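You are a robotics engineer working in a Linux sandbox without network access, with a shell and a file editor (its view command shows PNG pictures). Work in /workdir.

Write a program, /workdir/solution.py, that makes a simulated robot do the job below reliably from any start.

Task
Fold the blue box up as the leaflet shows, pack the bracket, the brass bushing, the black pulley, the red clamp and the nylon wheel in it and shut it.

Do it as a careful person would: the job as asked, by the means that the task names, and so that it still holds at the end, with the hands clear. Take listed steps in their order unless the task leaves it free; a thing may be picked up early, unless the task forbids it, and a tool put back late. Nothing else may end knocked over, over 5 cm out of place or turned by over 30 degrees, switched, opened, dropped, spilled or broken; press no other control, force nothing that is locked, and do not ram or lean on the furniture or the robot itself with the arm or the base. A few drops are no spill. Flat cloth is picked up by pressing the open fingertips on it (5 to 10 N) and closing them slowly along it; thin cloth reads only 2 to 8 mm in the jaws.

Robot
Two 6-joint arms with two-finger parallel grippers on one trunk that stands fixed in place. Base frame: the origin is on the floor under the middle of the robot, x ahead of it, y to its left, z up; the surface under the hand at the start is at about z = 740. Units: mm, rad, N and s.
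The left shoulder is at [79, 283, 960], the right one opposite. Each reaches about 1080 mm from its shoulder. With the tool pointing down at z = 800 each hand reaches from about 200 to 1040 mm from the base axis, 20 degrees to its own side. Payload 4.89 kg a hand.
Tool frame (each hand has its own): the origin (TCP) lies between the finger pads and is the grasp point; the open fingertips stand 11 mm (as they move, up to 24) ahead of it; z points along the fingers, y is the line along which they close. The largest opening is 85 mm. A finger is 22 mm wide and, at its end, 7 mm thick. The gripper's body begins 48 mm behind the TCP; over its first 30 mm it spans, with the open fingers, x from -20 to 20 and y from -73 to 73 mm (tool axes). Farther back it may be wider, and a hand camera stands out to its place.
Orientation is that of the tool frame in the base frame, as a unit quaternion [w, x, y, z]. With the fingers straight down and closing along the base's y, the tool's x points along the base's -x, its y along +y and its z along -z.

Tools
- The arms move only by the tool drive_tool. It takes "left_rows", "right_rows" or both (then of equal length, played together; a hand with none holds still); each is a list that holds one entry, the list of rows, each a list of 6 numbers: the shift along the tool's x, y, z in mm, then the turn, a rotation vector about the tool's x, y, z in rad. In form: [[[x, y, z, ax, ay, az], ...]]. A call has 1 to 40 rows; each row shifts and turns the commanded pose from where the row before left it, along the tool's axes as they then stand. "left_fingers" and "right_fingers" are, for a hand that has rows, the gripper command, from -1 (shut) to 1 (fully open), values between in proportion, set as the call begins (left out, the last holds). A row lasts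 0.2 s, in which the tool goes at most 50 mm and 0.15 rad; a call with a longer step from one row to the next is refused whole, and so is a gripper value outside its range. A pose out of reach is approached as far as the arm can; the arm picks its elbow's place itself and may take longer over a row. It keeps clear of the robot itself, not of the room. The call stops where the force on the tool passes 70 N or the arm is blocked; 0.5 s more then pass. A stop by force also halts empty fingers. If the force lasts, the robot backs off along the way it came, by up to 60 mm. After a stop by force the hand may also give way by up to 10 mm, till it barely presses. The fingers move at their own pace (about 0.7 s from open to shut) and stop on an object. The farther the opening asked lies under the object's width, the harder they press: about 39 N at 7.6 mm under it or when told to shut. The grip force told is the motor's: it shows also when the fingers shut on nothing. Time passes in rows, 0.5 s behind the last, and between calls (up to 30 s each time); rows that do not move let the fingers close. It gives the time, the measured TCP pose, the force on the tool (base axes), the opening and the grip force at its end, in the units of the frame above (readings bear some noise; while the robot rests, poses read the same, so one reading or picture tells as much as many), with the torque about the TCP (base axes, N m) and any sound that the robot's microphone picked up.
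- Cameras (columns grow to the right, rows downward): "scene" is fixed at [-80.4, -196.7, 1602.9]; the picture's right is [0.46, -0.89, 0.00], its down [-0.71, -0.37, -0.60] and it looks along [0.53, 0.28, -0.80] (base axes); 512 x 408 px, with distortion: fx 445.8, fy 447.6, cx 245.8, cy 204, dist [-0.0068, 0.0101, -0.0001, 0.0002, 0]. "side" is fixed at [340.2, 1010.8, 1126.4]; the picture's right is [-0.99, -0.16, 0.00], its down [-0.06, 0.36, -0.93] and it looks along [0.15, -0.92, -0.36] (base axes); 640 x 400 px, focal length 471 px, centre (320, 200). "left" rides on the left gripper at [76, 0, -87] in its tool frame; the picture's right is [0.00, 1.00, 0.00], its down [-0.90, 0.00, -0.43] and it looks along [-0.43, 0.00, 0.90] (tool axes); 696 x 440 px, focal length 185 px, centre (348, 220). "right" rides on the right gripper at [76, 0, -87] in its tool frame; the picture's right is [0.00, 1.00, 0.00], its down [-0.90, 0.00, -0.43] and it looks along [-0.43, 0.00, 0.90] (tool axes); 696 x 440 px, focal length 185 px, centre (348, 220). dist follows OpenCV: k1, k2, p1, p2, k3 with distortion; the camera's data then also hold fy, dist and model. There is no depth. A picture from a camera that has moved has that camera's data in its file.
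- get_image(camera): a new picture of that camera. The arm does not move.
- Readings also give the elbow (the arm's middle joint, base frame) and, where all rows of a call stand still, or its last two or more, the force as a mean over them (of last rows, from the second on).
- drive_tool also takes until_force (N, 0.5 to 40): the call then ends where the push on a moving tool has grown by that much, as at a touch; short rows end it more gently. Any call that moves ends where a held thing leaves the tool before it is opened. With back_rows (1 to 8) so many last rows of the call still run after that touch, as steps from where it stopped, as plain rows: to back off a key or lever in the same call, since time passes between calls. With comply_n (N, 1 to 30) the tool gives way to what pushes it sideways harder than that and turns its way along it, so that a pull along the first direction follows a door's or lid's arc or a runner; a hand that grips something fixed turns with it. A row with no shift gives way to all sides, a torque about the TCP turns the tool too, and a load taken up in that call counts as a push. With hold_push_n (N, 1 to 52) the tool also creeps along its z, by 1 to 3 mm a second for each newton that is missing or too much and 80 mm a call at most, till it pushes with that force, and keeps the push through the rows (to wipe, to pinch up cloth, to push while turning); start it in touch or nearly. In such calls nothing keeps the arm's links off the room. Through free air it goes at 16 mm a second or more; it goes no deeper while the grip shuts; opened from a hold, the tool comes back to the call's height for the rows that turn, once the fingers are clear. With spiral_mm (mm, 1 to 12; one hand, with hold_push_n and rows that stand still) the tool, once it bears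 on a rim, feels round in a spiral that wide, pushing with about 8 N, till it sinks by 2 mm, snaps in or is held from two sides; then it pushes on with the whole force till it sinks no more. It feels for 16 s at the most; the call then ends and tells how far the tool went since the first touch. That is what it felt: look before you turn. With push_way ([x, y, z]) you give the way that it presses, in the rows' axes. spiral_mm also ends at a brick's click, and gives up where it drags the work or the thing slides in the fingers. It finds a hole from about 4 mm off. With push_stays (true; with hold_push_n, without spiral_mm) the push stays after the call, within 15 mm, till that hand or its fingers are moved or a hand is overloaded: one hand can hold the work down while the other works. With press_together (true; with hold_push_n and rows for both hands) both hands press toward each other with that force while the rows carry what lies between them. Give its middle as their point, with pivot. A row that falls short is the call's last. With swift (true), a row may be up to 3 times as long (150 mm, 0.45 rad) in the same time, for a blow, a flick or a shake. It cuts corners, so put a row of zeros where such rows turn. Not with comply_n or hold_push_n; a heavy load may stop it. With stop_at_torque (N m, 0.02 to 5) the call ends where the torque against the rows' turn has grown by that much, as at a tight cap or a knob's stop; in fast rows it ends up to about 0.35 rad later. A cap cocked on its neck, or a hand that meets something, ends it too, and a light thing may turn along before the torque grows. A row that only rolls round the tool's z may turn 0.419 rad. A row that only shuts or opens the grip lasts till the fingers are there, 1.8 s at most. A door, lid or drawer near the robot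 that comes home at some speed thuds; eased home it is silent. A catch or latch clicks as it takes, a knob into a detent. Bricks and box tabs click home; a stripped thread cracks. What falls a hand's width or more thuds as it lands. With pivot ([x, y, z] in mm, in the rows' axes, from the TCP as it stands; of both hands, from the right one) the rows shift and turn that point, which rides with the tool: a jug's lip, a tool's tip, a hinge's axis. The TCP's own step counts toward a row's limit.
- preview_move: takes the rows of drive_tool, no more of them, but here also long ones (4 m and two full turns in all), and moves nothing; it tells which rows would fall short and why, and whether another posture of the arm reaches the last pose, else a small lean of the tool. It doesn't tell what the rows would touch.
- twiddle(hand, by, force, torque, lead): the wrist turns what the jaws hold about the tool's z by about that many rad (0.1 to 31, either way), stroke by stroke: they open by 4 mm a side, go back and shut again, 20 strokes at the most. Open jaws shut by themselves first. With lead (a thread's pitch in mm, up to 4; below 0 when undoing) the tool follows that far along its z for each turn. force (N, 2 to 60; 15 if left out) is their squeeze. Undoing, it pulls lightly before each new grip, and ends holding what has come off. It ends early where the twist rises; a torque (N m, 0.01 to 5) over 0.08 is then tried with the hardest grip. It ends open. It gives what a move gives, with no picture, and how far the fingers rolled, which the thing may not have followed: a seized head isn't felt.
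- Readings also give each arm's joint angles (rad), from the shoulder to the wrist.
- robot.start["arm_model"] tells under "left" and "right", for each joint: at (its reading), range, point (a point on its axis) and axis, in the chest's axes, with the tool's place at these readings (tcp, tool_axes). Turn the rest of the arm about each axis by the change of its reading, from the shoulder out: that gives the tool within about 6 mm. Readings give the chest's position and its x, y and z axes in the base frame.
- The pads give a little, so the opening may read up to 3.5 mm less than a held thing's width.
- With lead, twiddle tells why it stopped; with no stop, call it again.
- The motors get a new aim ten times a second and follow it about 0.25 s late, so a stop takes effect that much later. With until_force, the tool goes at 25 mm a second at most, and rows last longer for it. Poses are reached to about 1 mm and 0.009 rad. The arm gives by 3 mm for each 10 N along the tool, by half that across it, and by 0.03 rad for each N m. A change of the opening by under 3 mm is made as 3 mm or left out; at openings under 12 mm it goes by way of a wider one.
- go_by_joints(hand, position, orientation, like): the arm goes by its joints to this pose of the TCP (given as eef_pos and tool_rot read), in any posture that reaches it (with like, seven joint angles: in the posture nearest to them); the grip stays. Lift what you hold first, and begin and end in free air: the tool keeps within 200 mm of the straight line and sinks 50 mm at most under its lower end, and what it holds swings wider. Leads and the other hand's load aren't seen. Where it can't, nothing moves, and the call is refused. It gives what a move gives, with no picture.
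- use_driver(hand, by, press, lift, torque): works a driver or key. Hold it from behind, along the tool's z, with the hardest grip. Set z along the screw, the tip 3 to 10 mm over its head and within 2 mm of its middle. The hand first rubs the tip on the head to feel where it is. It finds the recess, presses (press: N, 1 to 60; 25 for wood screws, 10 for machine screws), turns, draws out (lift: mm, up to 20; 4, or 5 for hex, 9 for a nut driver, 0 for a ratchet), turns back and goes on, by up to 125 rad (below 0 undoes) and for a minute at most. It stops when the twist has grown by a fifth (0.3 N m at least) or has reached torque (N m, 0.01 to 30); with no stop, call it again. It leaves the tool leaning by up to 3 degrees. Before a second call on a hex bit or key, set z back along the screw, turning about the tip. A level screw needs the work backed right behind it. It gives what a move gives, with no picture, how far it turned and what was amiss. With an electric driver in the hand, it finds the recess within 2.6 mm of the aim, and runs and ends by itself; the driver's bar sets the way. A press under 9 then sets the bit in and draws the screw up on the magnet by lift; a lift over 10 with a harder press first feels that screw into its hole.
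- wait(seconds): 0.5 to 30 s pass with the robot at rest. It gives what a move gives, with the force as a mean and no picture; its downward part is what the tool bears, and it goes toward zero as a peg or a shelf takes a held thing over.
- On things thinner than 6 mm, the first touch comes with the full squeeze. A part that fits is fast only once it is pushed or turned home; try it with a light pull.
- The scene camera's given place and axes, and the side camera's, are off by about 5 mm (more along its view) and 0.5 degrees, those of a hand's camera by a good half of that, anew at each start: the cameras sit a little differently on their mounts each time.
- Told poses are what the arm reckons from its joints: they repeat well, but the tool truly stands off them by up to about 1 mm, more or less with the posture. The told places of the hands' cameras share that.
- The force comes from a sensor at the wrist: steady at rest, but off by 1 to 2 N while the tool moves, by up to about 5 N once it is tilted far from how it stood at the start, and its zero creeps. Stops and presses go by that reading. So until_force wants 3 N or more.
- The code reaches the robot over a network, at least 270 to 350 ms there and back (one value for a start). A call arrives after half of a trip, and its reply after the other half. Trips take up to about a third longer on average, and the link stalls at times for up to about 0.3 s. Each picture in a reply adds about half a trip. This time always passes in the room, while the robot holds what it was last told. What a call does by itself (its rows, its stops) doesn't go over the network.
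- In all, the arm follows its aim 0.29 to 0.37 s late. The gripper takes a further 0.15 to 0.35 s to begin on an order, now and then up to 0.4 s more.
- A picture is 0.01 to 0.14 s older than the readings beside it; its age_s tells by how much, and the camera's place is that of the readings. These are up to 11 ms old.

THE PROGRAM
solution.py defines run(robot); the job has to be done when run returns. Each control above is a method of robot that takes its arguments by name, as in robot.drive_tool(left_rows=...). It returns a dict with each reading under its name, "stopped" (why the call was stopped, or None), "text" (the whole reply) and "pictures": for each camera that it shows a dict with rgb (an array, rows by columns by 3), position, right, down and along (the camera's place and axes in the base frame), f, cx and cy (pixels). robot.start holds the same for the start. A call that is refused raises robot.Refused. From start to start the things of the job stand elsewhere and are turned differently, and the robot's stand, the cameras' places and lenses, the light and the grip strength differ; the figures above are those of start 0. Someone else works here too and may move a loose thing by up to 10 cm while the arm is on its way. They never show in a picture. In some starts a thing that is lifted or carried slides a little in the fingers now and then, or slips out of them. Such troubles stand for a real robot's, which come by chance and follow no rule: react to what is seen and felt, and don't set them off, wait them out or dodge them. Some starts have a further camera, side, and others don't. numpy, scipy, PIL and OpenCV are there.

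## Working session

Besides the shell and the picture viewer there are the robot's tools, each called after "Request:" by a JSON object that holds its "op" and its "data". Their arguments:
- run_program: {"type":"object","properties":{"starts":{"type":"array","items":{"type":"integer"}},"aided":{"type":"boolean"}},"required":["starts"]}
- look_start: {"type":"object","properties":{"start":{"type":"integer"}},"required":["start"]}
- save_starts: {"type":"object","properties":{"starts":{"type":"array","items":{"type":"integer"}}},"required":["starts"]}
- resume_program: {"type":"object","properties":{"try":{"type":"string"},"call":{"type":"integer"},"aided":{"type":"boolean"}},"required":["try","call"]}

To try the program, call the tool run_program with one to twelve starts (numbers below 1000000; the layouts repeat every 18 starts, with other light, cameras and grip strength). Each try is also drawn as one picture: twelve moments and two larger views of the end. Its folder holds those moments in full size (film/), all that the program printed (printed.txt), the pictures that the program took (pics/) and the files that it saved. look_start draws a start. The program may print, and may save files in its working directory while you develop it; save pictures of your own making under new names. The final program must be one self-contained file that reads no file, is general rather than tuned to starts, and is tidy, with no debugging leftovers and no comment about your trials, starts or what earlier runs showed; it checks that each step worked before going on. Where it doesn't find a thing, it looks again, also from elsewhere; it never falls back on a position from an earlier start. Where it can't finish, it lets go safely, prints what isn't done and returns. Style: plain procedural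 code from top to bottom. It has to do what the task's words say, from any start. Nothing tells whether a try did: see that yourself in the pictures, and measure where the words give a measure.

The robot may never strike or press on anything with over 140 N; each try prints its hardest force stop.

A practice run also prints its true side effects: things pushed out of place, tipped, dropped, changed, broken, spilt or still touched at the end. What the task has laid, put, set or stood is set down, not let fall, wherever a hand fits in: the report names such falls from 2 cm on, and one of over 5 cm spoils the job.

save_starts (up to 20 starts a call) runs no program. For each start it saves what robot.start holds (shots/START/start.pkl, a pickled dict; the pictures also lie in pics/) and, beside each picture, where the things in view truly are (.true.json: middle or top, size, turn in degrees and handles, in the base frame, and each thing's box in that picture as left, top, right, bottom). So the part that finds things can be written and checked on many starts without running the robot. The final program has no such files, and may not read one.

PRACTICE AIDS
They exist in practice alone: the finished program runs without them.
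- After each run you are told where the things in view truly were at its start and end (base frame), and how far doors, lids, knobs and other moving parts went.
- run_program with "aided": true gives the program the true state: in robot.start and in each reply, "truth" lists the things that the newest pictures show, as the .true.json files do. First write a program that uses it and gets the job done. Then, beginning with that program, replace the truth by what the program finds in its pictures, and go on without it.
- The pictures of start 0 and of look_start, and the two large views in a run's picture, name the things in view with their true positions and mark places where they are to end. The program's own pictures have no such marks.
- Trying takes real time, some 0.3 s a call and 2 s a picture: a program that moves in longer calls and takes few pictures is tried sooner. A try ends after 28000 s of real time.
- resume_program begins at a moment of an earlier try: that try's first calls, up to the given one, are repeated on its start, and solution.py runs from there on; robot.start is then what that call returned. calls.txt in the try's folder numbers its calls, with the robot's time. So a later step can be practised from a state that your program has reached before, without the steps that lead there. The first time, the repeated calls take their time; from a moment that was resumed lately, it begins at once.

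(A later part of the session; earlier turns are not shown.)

```bash
cd /workdir; grep "==" runs/038_start14/log.txt | cut -c1-250 | sed 's/{.*//' ; grep -n -B4 -A1 "passed its limit" runs/038_start*/log.txt | cut -c1-170
```

```text
== survey [495.3 173.9 743.   30.6] err [-0.7  1.9 -0.4] true  
== take right nylon wheel [635.  -45.5   0. ]
== slide_box goal [520. 176. 743.  -6.] [516.  178.6 739.5  12.8] err [-3.   1.6 -0.2] true 
== slide_box goal [520. 176. 743.  -6.] [522.4 179.3 739.5   6.9] err [-2.6  2.3 -0.1] true 
== slide_box goal [520. 176. 743.  -6.] [524.4 178.  739.5   2.8] err [-2.6  2.  -0.2] true 
== slide_box goal [520. 176. 743.  -6.] [524.8 177.5 739.4   0. ] err [-2.2  1.5  0. ] true 
== survey [526.4 179.  739.4   0.1] err [-0.6  3.   0.1] true  
== slide_box goal [520. 176. 743.  -6.] [523.5 176.1 739.6  -2.3] err [-3.5  2.1 -0.3] true 
== slide_box goal [520. 176. 743.  -6.] [523.3 176.1 739.5  -3.5] err [-2.7  1.1 -0.5] true 
== slide_box goal [520. 176. 743.  -6.] [522.6 176.  739.5  -4.3] err [-2.4  1.  -0.3] true 
== calibrate [524.7 175.4 739.5  -4.1] err [-0.3  0.4 -0.1] true  
== survey [529.  177.1 739.5  -4.1] err [-1.   2.1 -0.1] true  
== slide_box goal [520. 176. 743.  -6.] [527.5 175.6 739.4  -4.4] err [-1.5  0.6 -0.4] true 
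== slide_box goal [520. 176. 743.  -6.] [526.  175.3 739.3  -4.6] err [-1.   1.3  0.4] true 
== slide_box goal [520. 176. 743.  -6.] [525.6 175.3 739.5  -4.7] err [-1.4  1.3  0.3] true 
== slide_box goal [520. 176. 743.  -6.] [524.9 175.5 739.4  -4.7] err [-1.1  1.5  0.3] true 
== inspect left left side [86.0] [528.6 175.7 739.4  -4.7] err [-1.4  1.7  0.3] true lbe=-11 ls=86
== inspect left right side [87.0] [528.5 176.1 739.4  -4.2] err [-1.5  1.1 -0.2] true rbe=-12 rs=87 lbe=-11 rfe=-12 ls=84
== inspect right right front ear left front ear [102.0, 100.0] [530.1 177.3 739.4  -4.6] err [-0.9  1.3  0.4] true rbe=-12 rs=87 lbe=-11 rfe=90 lfe=90 ls=87
== inspect right front wall [90.0] [532.5 179.4 739.4  -4.7] err [-0.5  1.4  0.3] true rbe=-12 rs=90 lbe=-11 rfe=90 fw=90 wt=80 iw=99 lfe=90 ls=90
== inspect right front wall left side right side [89.0, 91.0, 92.0] [532.4 179.9 739.4  -4.7] err [-0.6  0.9  0.3] true rbe=-12 rs=90 lbe=-11 rfe=90 fw=89 wt=91 iw=88 lfe=90 ls=90
== inspect left right back ear left back ear [104.0, 99.0] [532.5 179.  739.4  -4.8] err [-1.5  1.   0.2] true rbe=92 rs=90 lbe=94 rfe=90 fw=89 wt=91 iw=88 lfe=90 ls=90
== inspect left left wing [96.0] [535.8 178.5 739.4  -4.7] err [-1.2  0.5  0.3] true rbe=92 rs=90 lbe=94 llw=94 rfe=90 fw=89 wt=91 iw=88 lfe=90 ls=90
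== inspect left right wing [99.0] [536.2 178.8 739.4  -4.4] err [-1.8 -0.2 -0.4] true rbe=92 rlw=95 rs=90 lbe=94 llw=94 rfe=90 fw=89 wt=91 iw=88 lfe=90 ls=90
== inspect left flap [67.0] [536.9 178.5 739.4  -4.4] err [-1.1  0.5 -0.4] true rbe=92 rlw=95 rs=90 lf=64 lbe=94 llw=94 rfe=90 fw=89 wt=91 iw=88 lfe=90 ls=90
== inspect right back wall [41.0] [535.9 177.9 739.4  -3.1] err [-1.1  0.9 -0.1] true rbe=92 rlw=91 bw=40 rs=90 lf=64 lbe=94 llw=94 rfe=90 fw=89 wt=94 iw=85 lfe=90 ls=90
== take right brass bushing [ 531.  -101.5    0. ]
== take right black pulley [465.5 -80.    0. ]
== take right nylon wheel [625.  -77.5   0. ]
== survey [534.9 176.9 739.4  -3.3] err [-2.1 -1.1 -0.3] true rbe=92 rlw=91 bw=40 rs=90 lf=64 lbe=94 llw=94 rfe=90 fw=89 wt=94 iw=85 lfe=90 ls=90 
== take right nylon wheel [ 667.5 -108.5    0. ]
== take right red clamp [698. -60.  84.]
== take right bracket [ 622.5 -168.5  -54. ]
== inspect right [] [535.6 177.8 739.4  -3.2] err [-1.4 -0.2 -0.2] true rbe=92 rlw=91 bw=40 rs=90 lf=64 lbe=94 llw=94 rfe=90 fw=89 wt=94 iw=85 lfe=90 ls=90
== lid_angle 96.0 [537.  171.2 739.4  -3.2] err [-0.  -1.8 -0.2] true rbe=89 rlw=91 bw=40 rs=90 l=93 lf=87 lbe=89 llw=93 rfe=90 fw=89 wt=94 iw=85 lfe=90 ls=90
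runs/038_start1/log.txt-154-#140 314s crease>hold>press R [48.4 -4.8  7.9] F [-11.3  -0.7  40.6] w 0.0   
runs/038_start1/log.txt-155-#141 319s crease>lift_edge>find_table L [-156.9   -0.8   30.6] F [-0.   0.3 -0.9] w 85.2   
runs/038_start1/log.txt-156-#142 321s crease>lift_edge>find_table>descend L [-157.2   -0.6    5.2] F [ 0.8  0.7 -0.4] w 85.2   
runs/038_start1/log.txt-157-#143 324s crease>lift_edge>find_table>press L [-156.7   -0.5    0.4] F [0.2 3.4 4.7] w 85.6   
runs/038_start1/log.txt:158:#144 325s crease>lift_edge L [-148.5    0.1    0.1] F [ 0.7 -0.2 -0.5] w 85.2 stopped in row 4 (right hand): the force on the tool passed its 
runs/038_start1/log.txt-159-#145 328s withdraw>rise R [  48.3 -118.2  196.7] F [-1.2 -0.2 -1.1] w 0.0   
--
runs/038_start1/log.txt-241-#223 551s fold_ears>hold>descend L [ 0.1 55.  11.7] F [ 2.6 -1.1 -0.8] w 0.0   
runs/038_start1/log.txt-242-#224 553s fold_ears>hold>press L [ 0.5 55.1  7.4] F [-2.1  0.6 33.9] w 0.0   
runs/038_start1/log.txt-243-#225 557s fold_ears>swing_ear R [ 126.5 -100.4   81.2] F [ 0.1 -0.   0. ] w 0.0   
runs/038_start1/log.txt-244-#226 559s fold_ears>swing_ear R [ 126.6 -100.4   26. ] F [ 0.6 -0.1  0.2] w 0.0   
runs/038_start1/log.txt:245:#227 562s fold_ears>swing_ear R [  61.5 -102.4   20.2] F [ 0.1 -0.3 -0.5] w 0.0 stopped in row 10 (left hand): the force on the tool passed it
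runs/038_start1/log.txt-246-#228 564s withdraw>rise R [  59.8 -102.7  201. ] F [ 0.4 -0.1 -1. ] w 0.0   
--
runs/038_start14/log.txt-181-#163 385s crease>hold>press R [48.6 -4.9  8.1] F [-8.  -4.7 39.7] w 0.0   
runs/038_start14/log.txt-182-#164 389s crease>lift_edge>find_table L [-155.8    0.2   29.3] F [0.4 0.6 0.3] w 85.2   
runs/038_start14/log.txt-183-#165 391s crease>lift_edge>find_table>descend L [-155.9    0.2    3.5] F [ 0.3  0.6 -0.2] w 85.2   
runs/038_start14/log.txt-184-#166 394s crease>lift_edge>find_table>press L [-155.5    0.7    0.3] F [-0.  -0.8  4.2] w 85.6   
runs/038_start14/log.txt:185:#167 395s crease>lift_edge L [-147.4    1.     0.2] F [1.8 0.9 2.3] w 85.2 stopped in row 4 (right hand): the force on the tool passed its li
runs/038_start14/log.txt-186-#168 398s withdraw>rise R [  49.3 -117.1  197.9] F [1.1 1.  0.8] w 0.0   
```

```bash
cd /workdir; grep "slide_box" runs/038_start14/log.txt | head -28 | cut -c1-150;  grep "== slide" runs/038_start1/log.txt; grep "press\|descend" runs/038_start1/log.txt | grep hold | cut -c1-130 | head -30
```

```text
#29 65s make_room>slide_box>park>rise R [ -17.3 -284.3  163. ] F [ 0.4  0.7 -1.1] w 48.0   
#30 68s make_room>slide_box>park R [-355.5 -571.9  316.2] F [0.7 1.2 0.2] w 48.0   
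#31 71s make_room>slide_box L [ 30.  239.1  36.1] F [ 0.1 -0.5 -1.5] w 0.0   
#32 73s make_room>slide_box>descend L [ 30.2 239.1  12.2] F [ 0.2 -0.5 -1.5] w 0.0   
#33 76s make_room>slide_box>press L [ 30.3 239.5   1.9] F [-2.5  0.1 10.9] w 0.0   
#34 80s make_room>slide_box R [  0.4 -19.7  33.2] F [-0.1  0.3 -0.1] w 0.0   
#35 83s make_room>slide_box>descend R [ -0.4 -20.    9.3] F [-0.5  0.3 -0.1] w 0.0   
#36 85s make_room>slide_box>press R [  0.2 -19.6  -0.7] F [-1.7 -0.9  9.8] w 0.0   
#37 90s make_room>slide_box L [188.9 165.4   5.4] F [-4.7  4.9 12.3] w 0.0   
#37 90s make_room>slide_box R [ 11.2 -26.8   2.8] F [1.7 0.5 8.2] w 0.0   
#38 91s make_room>slide_box>rise L [ 38.6 240.1  36.1] F [ 0.5  0.6 -1.2] w 0.0   
#39 93s make_room>slide_box>rise R [ -0.2 -19.8  35.9] F [-0.1  0.7 -0.3] w 0.0   
#40 94s make_room>slide_box>park>rise R [  0.4 -20.1 160.5] F [-0.5  0.3 -0.5] w 0.0   
#41 99s make_room>slide_box>park R [  30.9 -676.6  315.3] F [ 0.1  1.3 -0.1] w 0.0   
#42 101s make_room>slide_box>look L [ 56.8 100.3 249. ] F [ 0.5  0.3 -0.3] w 85.2   
#43 PIC left make_room>slide_box>look
== slide_box goal [520. 176. 743.  -6.] [516.  178.6 739.5  12.8] err [-3.   1.6 -0.2] true 
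#44 104s make_room>slide_box>park L [ 36.  321.9 328.7] F [-0.1 -0.3  0. ] w 85.2   
#45 107s make_room>slide_box L [-10.5 239.3  35.2] F [ 0.7  0.5 -0.8] w 0.0   
#46 109s make_room>slide_box>descend L [-10.3 239.5  11.3] F [ 0.6 -0.4 -1.3] w 0.0   
#47 111s make_room>slide_box>press L [-10.2 239.6   5.5] F [-2.1  0.8  8.8] w 0.0   
#48 116s make_room>slide_box R [  0.4 -20.1  32.4] F [ 0.   0.9 -0.1] w 0.0   
#49 118s make_room>slide_box>descend R [  0.3 -20.3   8.6] F [-0.2  1.1  0.3] w 0.0   
#50 121s make_room>slide_box>press R [  0.2 -20.6   2.8] F [-1.8 -0.4  8.6] w 0.0   
#51 124s make_room>slide_box L [ 70.  227.6   5.4] F [-5.2  3.1 11.5] w 0.0   
#51 124s make_room>slide_box R [ -1.2 -21.7   3. ] F [1.1 0.7 8.9] w 0.0   
#52 125s make_room>slide_box>rise L [ -1.2 240.   36.1] F [ 0.8  0.7 -1.9] w 0.0   
#53 127s make_room>slide_box>rise R [  0.5 -20.1  35.4] F [-0.5  0.5 -0.4] w 0.0   
== slide_box goal [476.   -8.  741.1  15. ] [463.8  51.4 739.9   7.7] err [ 0.8  0.4 -0.3] true 
== slide_box goal [476.   -8.  741.1  15. ] [472.7   9.7 739.8  11.5] err [-0.3  0.7 -0.5] true 
== slide_box goal [476.   -8.  741.1  15. ] [475.4  -2.3 739.7  13.2] err [ 0.4 -0.3  0.2] true 
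== slide_box goal [476.   -8.  741.1  15. ] [476.   -5.3 739.7  13.7] err [-0.   0.7 -0.3] true 
== slide_box goal [476.   -8.  741.1  15. ] [478.2  -6.3 740.   14.3] err [ 0.2  0.7 -0.7] true 
== slide_box goal [476.   -8.  741.1  15. ] [476.5  -6.4 739.9  12.1] err [-0.5 -0.4  0.1] true rbe=-13 rs=86 rfe=57 lfe=-8 ls=85 lbe=-8
== slide_box goal [476.   -8.  741.1  15. ] [476.5  -6.7 739.7  12.1] err [-0.5 -0.7  0.1] true rbe=-13 rs=86 rfe=57 lfe=-8 ls=85 lbe=-8
== slide_box goal [476.   -8.  741.1  15. ] [476.8  -6.4 740.   12.1] err [-0.2 -0.4  0.1] true rbe=-13 rs=86 rfe=57 lfe=-8 ls=85 lbe=-8
== slide_box goal [476.   -8.  741.1  15. ] [476.6  -7.1 739.9  12.4] err [-0.4 -0.1 -0.6] true rbe=-13 rs=86 rfe=57 lfe=-8 ls=85 lbe=-8
#139 311s crease>hold>descend R [48.2 -4.7 11.7] F [-1.1 -0.3 -0.1] w 0.0   
#140 314s crease>hold>press R [48.4 -4.8  7.9] F [-11.3  -0.7  40.6] w 0.0   
#190 438s crease>hold>descend R [47.6 -5.  12.3] F [-0.8 -0.1 -0.9] w 0.0   
#191 440s crease>hold>press R [48.3 -5.   7.6] F [-11.1  -0.5  40.9] w 0.0   
#207 496s crease>hold>descend R [-54.6 -25.4  11.3] F [-1.2 -0.2 -0.5] w 0.0   
#208 498s crease>hold>press R [-54.2 -25.3   7.7] F [-9.7 -0.1 38.7] w 0.0   
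#223 551s fold_ears>hold>descend L [ 0.1 55.  11.7] F [ 2.6 -1.1 -0.8] w 0.0   
#224 553s fold_ears>hold>press L [ 0.5 55.1  7.4] F [-2.1  0.6 33.9] w 0.0   
#302 742s fold_ears>hold>descend L [ 0.7 54.4 11.8] F [ 3.  -1.  -1.3] w 0.0   
#303 744s fold_ears>hold>press L [ 0.7 54.2  7.6] F [-1.9  1.7 34.2] w 0.0   
#324 805s lock_front_wall>roll_front_wall>hold>descend L [ 0.7 63.8 12.7] F [ 3.  -1.3 -0.7] w 0.0   
#325 807s lock_front_wall>roll_front_wall>hold>press L [ 1.1 63.8  7.3] F [-4.1  1.7 41.2] w 0.0   
#354 884s fold_ears>hold>descend R [  0.6 -10.3  10.6] F [-1.1  0.  -0.5] w 0.0   
#355 886s fold_ears>hold>press R [  0.8 -10.    7.8] F [-5.7  1.7 33.6] w 0.0   
#374 942s crease>hold>descend R [ 41.8 224.1  10.8] F [-0.9  0.1 -0.7] w 0.0   
#375 944s crease>hold>press R [ 42.  224.2   7.7] F [-11.7  -4.4  41.2] w 0.0   
#391 994s crease>hold>descend R [-45.1 204.6  11.4] F [-0.9  0.2 -1.2] w 0.0   
#392 996s crease>hold>press R [-44.8 204.8   7.6] F [-10.2  -4.6  39.6] w 0.0   
#408 1044s crease>hold>descend R [  0.3 190.5  11.9] F [-0.9  0.2 -0.8] w 0.0   
#409 1046s crease>hold>press R [  0.5 190.6   7.8] F [-10.8  -3.6  39.2] w 0.0   
#424 1088s raise_back_wall>hold>descend R [ -0.1 -73.1  60.6] F [-0.9  0.2 -1.2] w 0.0   
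#425 1091s raise_back_wall>hold>press R [ -0.1 -72.7  56.9] F [-6.4  0.8 23.9] w 0.0   
#511 1276s shut_lid>lower_lid>hold>descend R [ -0.3 -73.5  60.5] F [-1.   0.5 -0.4] w 0.0   
#512 1278s shut_lid>lower_lid>hold>press R [ -0.  -73.2  56.9] F [-4.5  1.3 15.8] w 0.0   
```

```bash
cd /workdir; ls; wc -l src/*.py; cat src/a_head.py src/b_model.py
```

```text
build.sh
dev
pics
runs
shots
solution.py
src
start0
tmp
   15 src/a_head.py
  126 src/b_model.py
  238 src/c_see.py
  147 src/d_move.py
  286 src/e_room.py
  348 src/f_fold.py
 1160 total
"""Fold the blue box, pack the five parts in it and shut the lid."""
from types import SimpleNamespace

import cv2
import numpy as np
from scipy.ndimage import distance_transform_edt
from scipy.spatial.transform import Rotation

job = SimpleNamespace()


class Trouble(Exception):
    """A step did not go as it should."""


# ---------------------------------------------------------------- geometry
# Box frame: origin under the middle of the base, y towards the lid, z up. Lengths in mm, angles in degrees.
CARD = 2.8
TABLE_HEIGHT = 740.0  # roughly; it is then measured
UP = np.array([0.0, 0.0, 1.0])


def turn(axis, degrees):
    return cv2.Rodrigues(np.radians(degrees) * np.array(axis, float))[0]


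def rx(degrees):
    return turn((1, 0, 0), degrees)


def ry(degrees):
    return turn((0, 1, 0), degrees)


def rz(degrees):
    return turn((0, 0, 1), degrees)


def cos(degrees):
    return np.cos(np.radians(degrees))


def sin(degrees):
    return np.sin(np.radians(degrees))


def wrap(degrees, period=360):
    return (degrees + period / 2) % period - period / 2


def blank_panels():
    """Each panel of the flat blank: parent, a point of its crease, the way it extends, its outline."""
    middle = {
        'base': (None, 0, 1, [(91.5, -86.5), (91.5, 86.5)]),
        'front wall': ('base', -86.5, -1, [(91.5, -135.5), (91.5, -86.5)]),
        'wall top': ('front wall', -135.5, -1, [(88.5, -142.5), (88.5, -135.5)]),
        'inner wall': ('wall top', -142.5, -1, [(33, -189.8), (34, -192.7), (66, -192.7), (67, -189.8), (86, -189.8),
                                               (88.5, -142.5)]),
        'back wall': ('base', 86.5, 1, [(91.5, 86.5), (91.5, 136)]),
        'lid': ('back wall', 136, 1, [(88, 136), (88, 299)]),
        'flap': ('lid', 299, 1, [(82.8, 299), (71, 341.5)]),
    }
    paired = {
        'side': ('base', (91.5, 0), (1, 0), [(91.5, -83.5), (140.8, -83.5), (140.8, 83.5), (91.5, 83.5)]),
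        'front ear': ('side', (0, -83.5), (0, -1), [(95, -143.3), (128.6, -143.3), (139, -123), (139, -83.5),
                                                    (95, -83.5)]),
        'back ear': ('side', (0, 83.5), (0, 1), [(95, 83.5), (139, 83.5), (139, 121), (128.6, 140.2), (95, 140.2)]),
        'wing': ('lid', (87.5, 0), (1, 0), [(87.5, 141.5), (100.6, 147.8), (111.2, 157.7), (121, 171.6),
                                            (128.5, 188), (128.5, 277.5), (87.5, 293.5)]),
    }
    panels = {}
    for name, (parent, y, way, half) in middle.items():
        panels[name] = (parent, (0, y), (0, way), np.array(half + [(-x, y) for x, y in half[::-1]], float))
    for side, sign in (('left ', -1), ('right ', 1)):
        for name, (parent, crease, way, outline) in paired.items():
            flip = np.array([sign, 1.0])
            panels[side + name] = (side + parent if parent == 'side' else parent, crease * flip, way * flip,
                                   (outline * flip)[::sign])
    return panels


PANELS = blank_panels()
# A part is taken across its width. The sides of a pale one mirror the table, so only its top shows in a picture.
PARTS = {
    'red clamp': SimpleNamespace(length=42, width=26, height=18, round=False, pale=False, slot=(56, 36)),
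    'brass bushing': SimpleNamespace(length=32, width=22, height=20, round=True, pale=False, slot=(-56, 36)),
    'black pulley': SimpleNamespace(length=44, width=44, height=18, round=True, pale=False, slot=(-35, -24)),
    'bracket': SimpleNamespace(length=52, width=36, height=19, round=False, pale=True, slot=(0, 36)),
    'nylon wheel': SimpleNamespace(length=36, width=36, height=20, round=True, pale=True, slot=(35, -24)),
}


def box_to_base(pose, points):
    """Points of the box frame in the robot's base frame, for a box at pose (x, y, z, yaw)."""
    return np.asarray(points, float) @ rz(pose[3]).T + pose[:3]


def base_to_box(pose, points):
    return (np.asarray(points, float) - pose[:3]) @ rz(pose[3])


def panel_faces(folds, eye):
    """The face of each panel that is turned to the eye, in the box frame, with the given creases folded."""
    placed, faces = {None: (np.eye(3), np.zeros(3))}, {}
    for name, (parent, crease, way, outline) in PANELS.items():
        axes, origin = placed[parent]
        hinge = np.array([*crease, CARD / 2])
        bend = turn((way[1], -way[0], 0), folds.get(name, 0))
        axes, origin = placed[name] = axes @ bend, origin + axes @ (hinge - bend @ hinge)
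        inside = (eye - origin) @ axes[:, 2] > CARD / 2
        face = np.c_[outline, np.full(len(outline), CARD * inside)] @ axes.T + origin
        faces[name] = face if inside else face[::-1]
    return faces


def part_solids(name, place):
    """The corners of the convex pieces that show of a part standing at (x, y, yaw) on the table."""
    part = PARTS[name]
    ring = np.array([(cos(angle), sin(angle)) for angle in range(0, 360, 20)]) / 2
    block = np.array([(1, 1), (-1, 1), (-1, -1), (1, -1)]) * [part.length, part.width] / 2
    pieces = [(ring * part.width if part.round else block, (part.height * part.pale, part.height))]
    if part.round and part.length > part.width:
        pieces.append((ring * part.length, (0, 5)))
    pose = np.array([place[0], place[1], job.pose[2], place[2]])
    return [box_to_base(pose, [(x, y, z) for x, y in outline for z in heights]) for outline, heights in pieces]


def climb(score, values, steps, rounds):
    """Pattern search for the highest score; the steps are halved from round to round."""
    values, best = np.array(values, float), score(values)
    moves = np.vstack([np.diag(steps), -np.diag(steps)])[np.tile(steps, 2) != 0]
    for _ in range(rounds):
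        for _ in range(12):
            scores = [score(values + move) for move in moves]
            if max(scores) <= best:
                break
            values, best = values + moves[np.argmax(scores)], max(scores)
        moves = moves / 2
    return values, best
```

```bash
cd /workdir; cat src/c_see.py src/d_move.py
```

```text
# ---------------------------------------------------------------- pictures
def make_view(hand, picture):
    """A hand camera's picture, with a mask for each colour. Colours are taken relative to the table's wood."""
    rgb = picture['rgb'].astype(np.float32)
    red, green, blue = cv2.split(np.log(cv2.GaussianBlur(rgb, (0, 0), 0.8) + 8))
    warm = (red - blue > 0.2) & (red - green > 0.05) & (red - green < 0.4) & (red > 4)
    redness, coolness, light = (level - np.median(level[warm] if warm.any() else level)
                                for level in (red - green, blue - green, green))
    grey = (redness < -0.075) & (redness > -0.33) & (coolness > 0.04)
    masks = {
        'wood': (np.abs(redness) < 0.075) & (np.abs(coolness) < 0.12) & (light > -1),
        'blue': (coolness - redness > 0.85) & (coolness > 0.4),
        'bracket': grey & (coolness > 0.18) & (light > -0.25),
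        'brass bushing': (coolness < -0.15) & (redness < 0.3),
        'black pulley': grey & (coolness > 0.15) & (light < 0) | (light < -1) & (np.abs(redness + 0.1) < 0.15),
        'red clamp': redness > 0.42,
        'nylon wheel': grey & (coolness < 0.21) & (light > 0.1),
    }
    centre = np.array([picture['cx'], picture['cy']]) - 0.5
    gripper = np.array([(0, 0.6), (0.3, 0.6), (0.3, 0.1), (0.58, 0.1), (0.8, 0.4), (1.15, 0.45), (2.4, 1.8), (0, 1.8)])
    hidden = draw(red.shape, [centre + picture['f'] * gripper * [sign, 1] for sign in (-1, 1)])
    return SimpleNamespace(
        hand=hand, position=np.array(picture['position']), focal=picture['f'], centre=centre,
        axes=np.array([picture['right'], picture['down'], picture['along']]).T,
        masks=masks, open=hidden == 0, blueness=rgb[..., 2] - 0.55 * rgb[..., 0],
        box_gain=(1.25 * masks['blue'] - 0.75 * masks['wood'] - 0.25).astype(np.float32))


def camera(view, trim=None):
    """Place, axes and focal length of a view's camera, corrected for how it sits on its mount."""
    trim = job.trim[view.hand] if trim is None else trim
    return view.position + view.axes @ trim[:3], view.axes @ turn(trim[3:6], 1), view.focal * (1 + trim[6] / 100)


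def project(view, points, trim=None):
    position, axes, focal = camera(view, trim)
    local = (points - position) @ axes
    return view.centre + focal * local[..., :2] / np.maximum(local[..., 2:], 1)


def sample(image, pixels):
    pixels = np.clip(pixels, -9, 9999).astype(np.float32)
    return cv2.remap(image.astype(np.float32), pixels[..., 0], pixels[..., 1], cv2.INTER_LINEAR)


def draw(shape, outlines):
    mask = np.zeros(shape, np.uint8)
    for outline in outlines:
        cv2.fillPoly(mask, [np.round(np.clip(outline, -5000, 5000) * 16).astype(np.int32)], 1, shift=4)
    return mask


def gain_within(gain, outlines):
    """The sum of an image over the outlines. Drawing adds half a pixel all round, which is taken off again."""
    mask = draw(gain.shape, outlines)
    return float((gain * (mask + cv2.erode(mask, np.ones((3, 3), np.uint8)))).sum()) / 2


# ---------------------------------------------------------------- finding the box
def box_outlines(view, pose, folds):
    faces = panel_faces(folds, base_to_box(pose, camera(view)[0]))
    return faces, [project(view, box_to_base(pose, face)) for face in faces.values()]


def box_score(views, pose, folds):
    return sum(gain_within(view.box_gain, box_outlines(view, pose, folds)[1]) for view in views)


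def box_edges(view, pose, reach):
    """Points on the box's rim, each with its outward way in the picture and the pixel where blue really ends."""
    faces, outlines = box_outlines(view, pose, job.folds)
    loose = {name for name, angle in job.folds.items() if angle and name not in job.locked}
    points, ahead = [], []
    for name, face in faces.items():
        if name not in loose and PANELS[name][0] not in loose:
            for start, end in zip(face, np.roll(face, -1, 0)):
                length = np.linalg.norm(end - start)
                for along in np.arange(4, length - 3, 6):
                    points.append(start + (end - start) * along / length)
                    ahead.append(start + (end - start) * (along + 1) / length)
    points = np.array(points)
    pixels = project(view, box_to_base(pose, points))
    tangent = project(view, box_to_base(pose, ahead)) - pixels
    normal = tangent[:, ::-1] * [-1, 1] / (np.linalg.norm(tangent, axis=1, keepdims=True) + 1e-9)
    steps = np.arange(-reach - 5, reach + 5.1, 0.5)
    lines = pixels[:, None] + normal[:, None] * steps[:, None]
    covered, wood, blue, level = (sample(image, lines) for image in (
        draw(view.open.shape, outlines), view.masks['wood'], view.masks['blue'], view.blueness))
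    rim = (covered[:, (steps >= 2) & (steps <= 6)].max(1) < 0.5) & (covered[:, steps == -3][:, 0] > 0.5)
    inner, outer = level[:, 4:-16], level[:, 16:-4]
    excess = [level[:, 10 + k:level.shape[1] - 10 + k] - (inner + outer) / 2 for k in (0, 1)]
    crossing = (excess[0] > 0) & (excess[1] <= 0) & (inner > outer + 12)
    crossing &= (blue[:, 4:-16] > 0.5) & (wood[:, 20:] > 0.5)
    offset = np.where(crossing, steps[10:-10] + 0.5 * excess[0] / np.maximum(excess[0] - excess[1], 1e-6), 99)
    offset = offset[np.arange(len(offset)), np.abs(offset).argmin(1)]
    found = rim & (offset < 99)
    return points[found], normal[found], (pixels + normal * offset[:, None])[found]


def fit_box(views, pose, calibrate=False):
    """Refine the box's pose on its rim, and on request the cameras' mounts and the table's height with it.

    Returns the pose and how many rim points agree with it."""
    hands = sorted({view.hand for view in views}) if calibrate else []
    height = 10 if calibrate and not job.felt else 1e-3
    spread = np.array([40, 40, height, 10, 0.4] + [3, 3, 4, 0.4, 0.4, 0.4, 1.5] * len(hands))
    prior = np.concatenate([pose, [-0.2], np.zeros(7 * len(hands))])
    values = np.concatenate([prior[:5]] + [job.trim[hand] for hand in hands])

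    def misses(values, edges):
        trims = {hand: values[5 + 7 * k:12 + 7 * k] for k, hand in enumerate(hands)}
        return values[4] + np.concatenate([
            ((project(view, box_to_base(values[:4], points), trims.get(view.hand)) - seen) * normal).sum(1)
            for view, (points, normal, seen) in zip(views, edges)])

    for reach in (14, 9, 5, 3, 3):
        edges = [box_edges(view, values[:4], reach) for view in views]
        for _ in range(3):
            miss = misses(values, edges)
            slope = np.stack([(misses(values + step, edges) - miss) / 0.01 for step in 0.01 * np.eye(len(values))], 1)
            weight = 1 / (1 + (miss / (reach / 5)) ** 2)
            values -= np.linalg.solve(slope.T @ (slope * weight[:, None]) + np.diag(spread ** -2),
                                      slope.T @ (weight * miss) + (values - prior) / spread ** 2)
        job.trim.update({hand: values[5 + 7 * k:12 + 7 * k].copy() for k, hand in enumerate(hands)})
    return values[:4], int((np.abs(misses(values, edges)) < 1).sum())


def fold_angle(views, name, angles):
    """The angle of a crease that fits the pictures best."""
    scores = [box_score(views, job.pose, {**job.folds, name: angle}) for angle in angles]
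    return float(angles[int(np.argmax(scores))])


# ---------------------------------------------------------------- the table from above
CELL = 4
GRID = np.stack(np.meshgrid(np.arange(100, 1300, CELL), np.arange(-800, 900, CELL), indexing='ij'), -1).astype(float)


def cells(points):
    """Where points of the base frame lie in a map, as columns and rows."""
    return ((np.asarray(points)[..., :2] - GRID[0, 0]) / CELL)[..., ::-1]


def read_map(image, points):
    where = cells(points)
    column, row = np.clip(np.round(where.reshape(-1, 2)).astype(int), 0, np.array(image.shape[::-1]) - 1).T
    return image[row, column].reshape(where.shape[:-1])


def distance_to(mask):
    return distance_transform_edt(~mask) * CELL if mask.any() else np.full(mask.shape, 999.0)


def colour_map(views, colour, height):
    """For each cell at that height, the share of the views that show this colour there."""
    points = np.dstack([GRID, np.full(GRID.shape[:2], height)])
    hits, seen = 0, 0.2
    for view in views:
        pixels = project(view, points)
        steep = np.linalg.norm(GRID - view.position[:2], axis=2) < 2.2 * (view.position[2] - height)
        hits += sample(view.masks[colour] & view.open, pixels) * steep
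        seen += sample(view.open, pixels) * steep
    return hits / seen


def find_blank(views, height):
    """The flat blank's pose: the largest blue patch on the table, tried either way round."""
    _, labels, stats, _ = cv2.connectedComponentsWithStats((colour_map(views, 'blue', height) > 0.6).astype(np.uint8))
    if len(stats) < 2:
        raise Trouble('no blue blank in view')
    patch = GRID[labels == 1 + stats[1:, cv2.CC_STAT_AREA].argmax()]
    way = np.linalg.eigh(np.cov(patch.T))[1][:, 1]
    guesses = [[*(patch.mean(0) - 67 * end), height, np.degrees(np.arctan2(-end[0], end[1]))] for end in (way, -way)]
    fits = [climb(lambda pose: box_score(views, pose, {}), guess, [8, 8, 0, 2], 2) for guess in guesses]
    return max(fits, key=lambda fit: fit[1])[0]


def map_table(views):
    """Map how far each cell lies inside the table's edge, and how far from bulky things such as the leaflet."""
    wood = colour_map(views, 'wood', job.pose[2]) > 0.45
    wood = distance_to(distance_to(~wood) > 8) <= 8
    faces = panel_faces(job.folds, 500 * UP).values()
    box = distance_to(draw(wood.shape, [cells(box_to_base(job.pose, face)) for face in faces]) > 0) <= 6
    labels = cv2.connectedComponents((wood | box).astype(np.uint8), connectivity=4)[1]
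    corners = np.argwhere(wood & (labels == read_map(labels, job.pose)))[:, ::-1].astype(np.int32)
    if len(corners) < 1000:
        raise Trouble('no table in view')
    table = draw(wood.shape, [cv2.convexHull(corners)[:, 0]]) > 0
    job.inside = distance_to(~table) - distance_to(table) - CELL / 2 * np.where(table, 1, -1)
    other = table & ~wood & ~box
    job.room = distance_to(other & (distance_to(distance_to(~other) > 36) < 66))


# ---------------------------------------------------------------- finding the parts
def fit_part(views, name, guess):
    """A part's place (x, y, yaw) by its outline, and the share of that outline which shows the part's colour."""
    def outlines(view, place):
        return [cv2.convexHull(project(view, solid).astype(np.float32))[:, 0] for solid in part_solids(name, place)]

    patches = []
    for view in views:
        middle = project(view, np.array([*guess[:2], job.pose[2] + 10]))
        if sample(view.open, middle[None, None])[0, 0] > 0.5:
            left, top = np.maximum(middle.astype(int) - 70, 0)
            own, wood, blue, seen = (mask[top:top + 140, left:left + 140] for mask in (
                view.masks[name], view.masks['wood'], view.masks['blue'], view.open))
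            gain = np.where(own, 1, np.where(wood | blue, -1, 0.2)) * seen
            patches.append((view, np.array([left, top]), gain, own & seen, seen))

    def total(place, layer):
        return sum(gain_within(patch[layer], [outline - patch[1] for outline in outlines(patch[0], place)])
                   for patch in patches)

    yaws = [0] if PARTS[name].round else [0, 60, 120]
    fits = [climb(lambda place: total(place, 2), [*guess[:2], yaw], [4, 4, 16 * (len(yaws) > 1)], 4) for yaw in yaws]
    place = max(fits, key=lambda fit: fit[1])[0]
    return place, total(place, 3) / max(total(place, 4), 1)


def find_part(views, name, region):
    """The place of a part within a region of the map, or None."""
    share = colour_map(views, name, job.pose[2] + 15).astype(np.float32)
    peaks = cv2.GaussianBlur(share, (0, 0), 9 / CELL) - 2 * cv2.GaussianBlur(share, (0, 0), 45 / CELL)
    peaks = peaks * region
    for other, place in job.places.items():
        if other != name:
            peaks[np.linalg.norm(GRID - place[:2], axis=2) < 20] = 0
    for _ in range(3):
        if peaks.max() < 0.15:
            break
        guess = GRID[np.unravel_index(peaks.argmax(), peaks.shape)]
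        place, match = fit_part(views, name, guess)
        if match > 0.5:
            return place
        peaks[np.linalg.norm(GRID - guess, axis=2) < 30] = 0
    return None


# ---------------------------------------------------------------- moving the arms
# A tool pose is a pair: the TCP's position and the tool's axes, both in the base frame.
DOWN = np.diag([-1.0, 1.0, -1.0])
OTHER = {'left': 'right', 'right': 'left'}
OUTWARD = {'left': 1, 'right': -1}
TCP, CAMERA, SHUT_TIP = (0, 0, 0), (76, 0, -87), (0, 0, 24)
FULL_OPENING = 85
WRIST_BEHIND = 242
NEAREST, FARTHEST = 300, 905  # of a wrist from its arm's base axis
BODY_FRONT = 175


def tip_ahead(opening):
    """How far the fingertips stand ahead of the TCP."""
    return 24 - 53.8 * (0.996 - np.cos(np.arcsin(opening / 114.3 - 0.087)))


def at(point, axes, tip=SHUT_TIP):
    """The tool pose that puts a point of the tool at a point of the box frame, with axes given in that frame."""
    axes = rz(job.pose[3]) @ axes
    return box_to_base(job.pose, point) - axes @ tip, axes


def over(place, height, axes, tip=SHUT_TIP):
    """The tool pose that puts a point of the tool so high over a place on the table, with axes in the base frame."""
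    return np.array([place[0], place[1], job.pose[2] + height]) - axes @ tip, axes


def reading(hand):
    w, x, y, z = job.reply[hand + '_tool_rot']
    return np.array(job.reply[hand + '_eef_pos'], float), Rotation.from_quat([x, y, z, w]).as_matrix()


def wrist_place(hand, pose):
    """The wrist's distance from the arm's base axis, and the tool's yaw at which the last joint is centred."""
    x, y = (pose[0] - WRIST_BEHIND * pose[1][:, 2])[:2] - job.base[hand]
    radius = np.hypot(x, y)
    return radius, np.degrees(np.arctan2(y, x) + OUTWARD[hand] * np.arcsin(min(1, 134 / radius)))


def lean_and_yaw(hand, pose):
    """A tool's axes as a lean (rotation vector, degrees) and a yaw that keeps within the last joint's range."""
    axis = np.cross(-UP, pose[1][:, 2])
    lean = axis / (np.linalg.norm(axis) + 1e-12) * np.degrees(np.arctan2(np.linalg.norm(axis), -pose[1][2, 2]))
    upright = turn(lean, -1) @ pose[1] @ DOWN
    middle = wrist_place(hand, pose)[1]
    return np.array([*lean, middle + wrap(np.degrees(np.arctan2(upright[1, 0], upright[0, 0])) - middle)])


def glide(hand, start, end, step):
    """Poses from one pose to another, a row apart."""
    first, last = lean_and_yaw(hand, start), lean_and_yaw(hand, end)
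    angle = np.linalg.norm((last - first)[:3]) + abs(last[3] - first[3])
    count = int(max(np.linalg.norm(end[0] - start[0]) / step, angle / 8.4) + 0.999) or 1
    return [(position, turn(angles[:3], 1) @ rz(angles[3]) @ DOWN) for position, angles in zip(
        np.linspace(start[0], end[0], count + 1)[1:], np.linspace(first, last, count + 1)[1:])]


def drive(**arguments):
    try:
        job.reply = job.robot.drive_tool(**arguments)
    except job.robot.Refused as refusal:
        raise Trouble(f'a move was refused: {refusal}')
    job.clicks += str(job.reply.get('heard')).count('click')


def play(paths, **options):
    """Drive the hands through their poses. Returns whether a guarded move ended at a touch."""
    for first in range(0, max(map(len, paths.values())), 40):
        rows = {}
        for hand, path in paths.items():
            poses = [job.aim[hand]] + path[first:first + 40]
            rows[hand + '_rows'] = [[
                [*map(float, axes.T @ (ahead - here)), *map(float, Rotation.from_matrix(axes.T @ turned).as_rotvec())]
                for (here, axes), (ahead, turned) in zip(poses, poses[1:])]]
        drive(**rows, **options)
        job.aim.update({hand: path[first:first + 40][-1] for hand, path in paths.items()})
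        if job.reply['stopped'] or any(np.linalg.norm(reading(hand)[0] - job.aim[hand][0]) > 25 for hand in paths):
            job.aim.update({hand: reading(hand) for hand in paths})
            if 'until_force' in options and job.reply['stopped']:
                return True
            raise Trouble(job.reply['stopped'] or 'a pose was out of reach')
    return False


def move(hand, *poses, step=45, opening=None, rest=1, **options):
    path = [job.aim[hand]]
    for pose in poses:
        path += glide(hand, path[-1], pose, step)
    if opening is not None:
        options[hand + '_fingers'] = 2 * min(opening, FULL_OPENING) / FULL_OPENING - 1
    return play({hand: path[1:] + path[-1:] * rest}, **options)


def travel(hand, *poses, **options):
    """A move that ends in free air, where the readings show whether the commanded pose has drifted."""
    move(hand, *poses, **options)
    (position, axes), (aim, aimed) = reading(hand), job.aim[hand]
    job.aim[hand] = (position if np.linalg.norm(position - aim) > 1.5 else aim,
                     axes if Rotation.from_matrix(axes.T @ aimed).magnitude() > 0.009 else aimed)


def descend(hand, pose):
    """The last stretch down to something, slowly and guarded."""
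    if move(hand, pose, step=5, until_force=7):
        raise Trouble('something lies in the way of the fingers')


def press(hand, force, way=-UP, rows=6, stays=False):
    """Press along a way of the base frame. With stays, the hand goes on pressing until it is moved."""
    axes = job.aim[hand][1]
    drive(**{hand + '_rows': [[[0.0] * 6] * rows]}, hold_push_n=force, push_way=[*map(float, axes.T @ way)],
          **({'push_stays': True} if stays else {}))
    slack = (reading(hand)[0] - job.aim[hand][0]) @ way + 0.3 * max(0, -way @ job.reply[hand + '_wrist_force'])
    job.aim[hand] = job.aim[hand][0] + way * slack, axes
    if job.reply['stopped']:
        raise Trouble(job.reply['stopped'])


def height_of(hand, tip):
    position, axes = reading(hand)
    return (position + axes @ tip)[2] - job.pose[2]


def rise(hand, height):
    """Draw back along the fingers until their tips are at least so high over the table."""
    position, axes = job.aim[hand]
    if height_of(hand, SHUT_TIP) < height - 3:
        way = axes[:, 2] / axes[2, 2] if axes[2, 2] < -0.7 else UP
        travel(hand, (position + way * (height - height_of(hand, SHUT_TIP)), axes))


def park(*hands):
    """Take hands up and out to their own sides."""
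    for hand in hands:
        aside = np.array([480, 500 * OUTWARD[hand], 1080.0])
        if np.linalg.norm(job.aim[hand][0] - aside) > 10:
            rise(hand, 160)
            travel(hand, (aside, DOWN))


def look(hand, *poses):
    if poses:
        travel(hand, *poses, opening=FULL_OPENING, rest=2)
    return make_view(hand, job.robot.get_image(camera=hand)['pictures'][hand])
```

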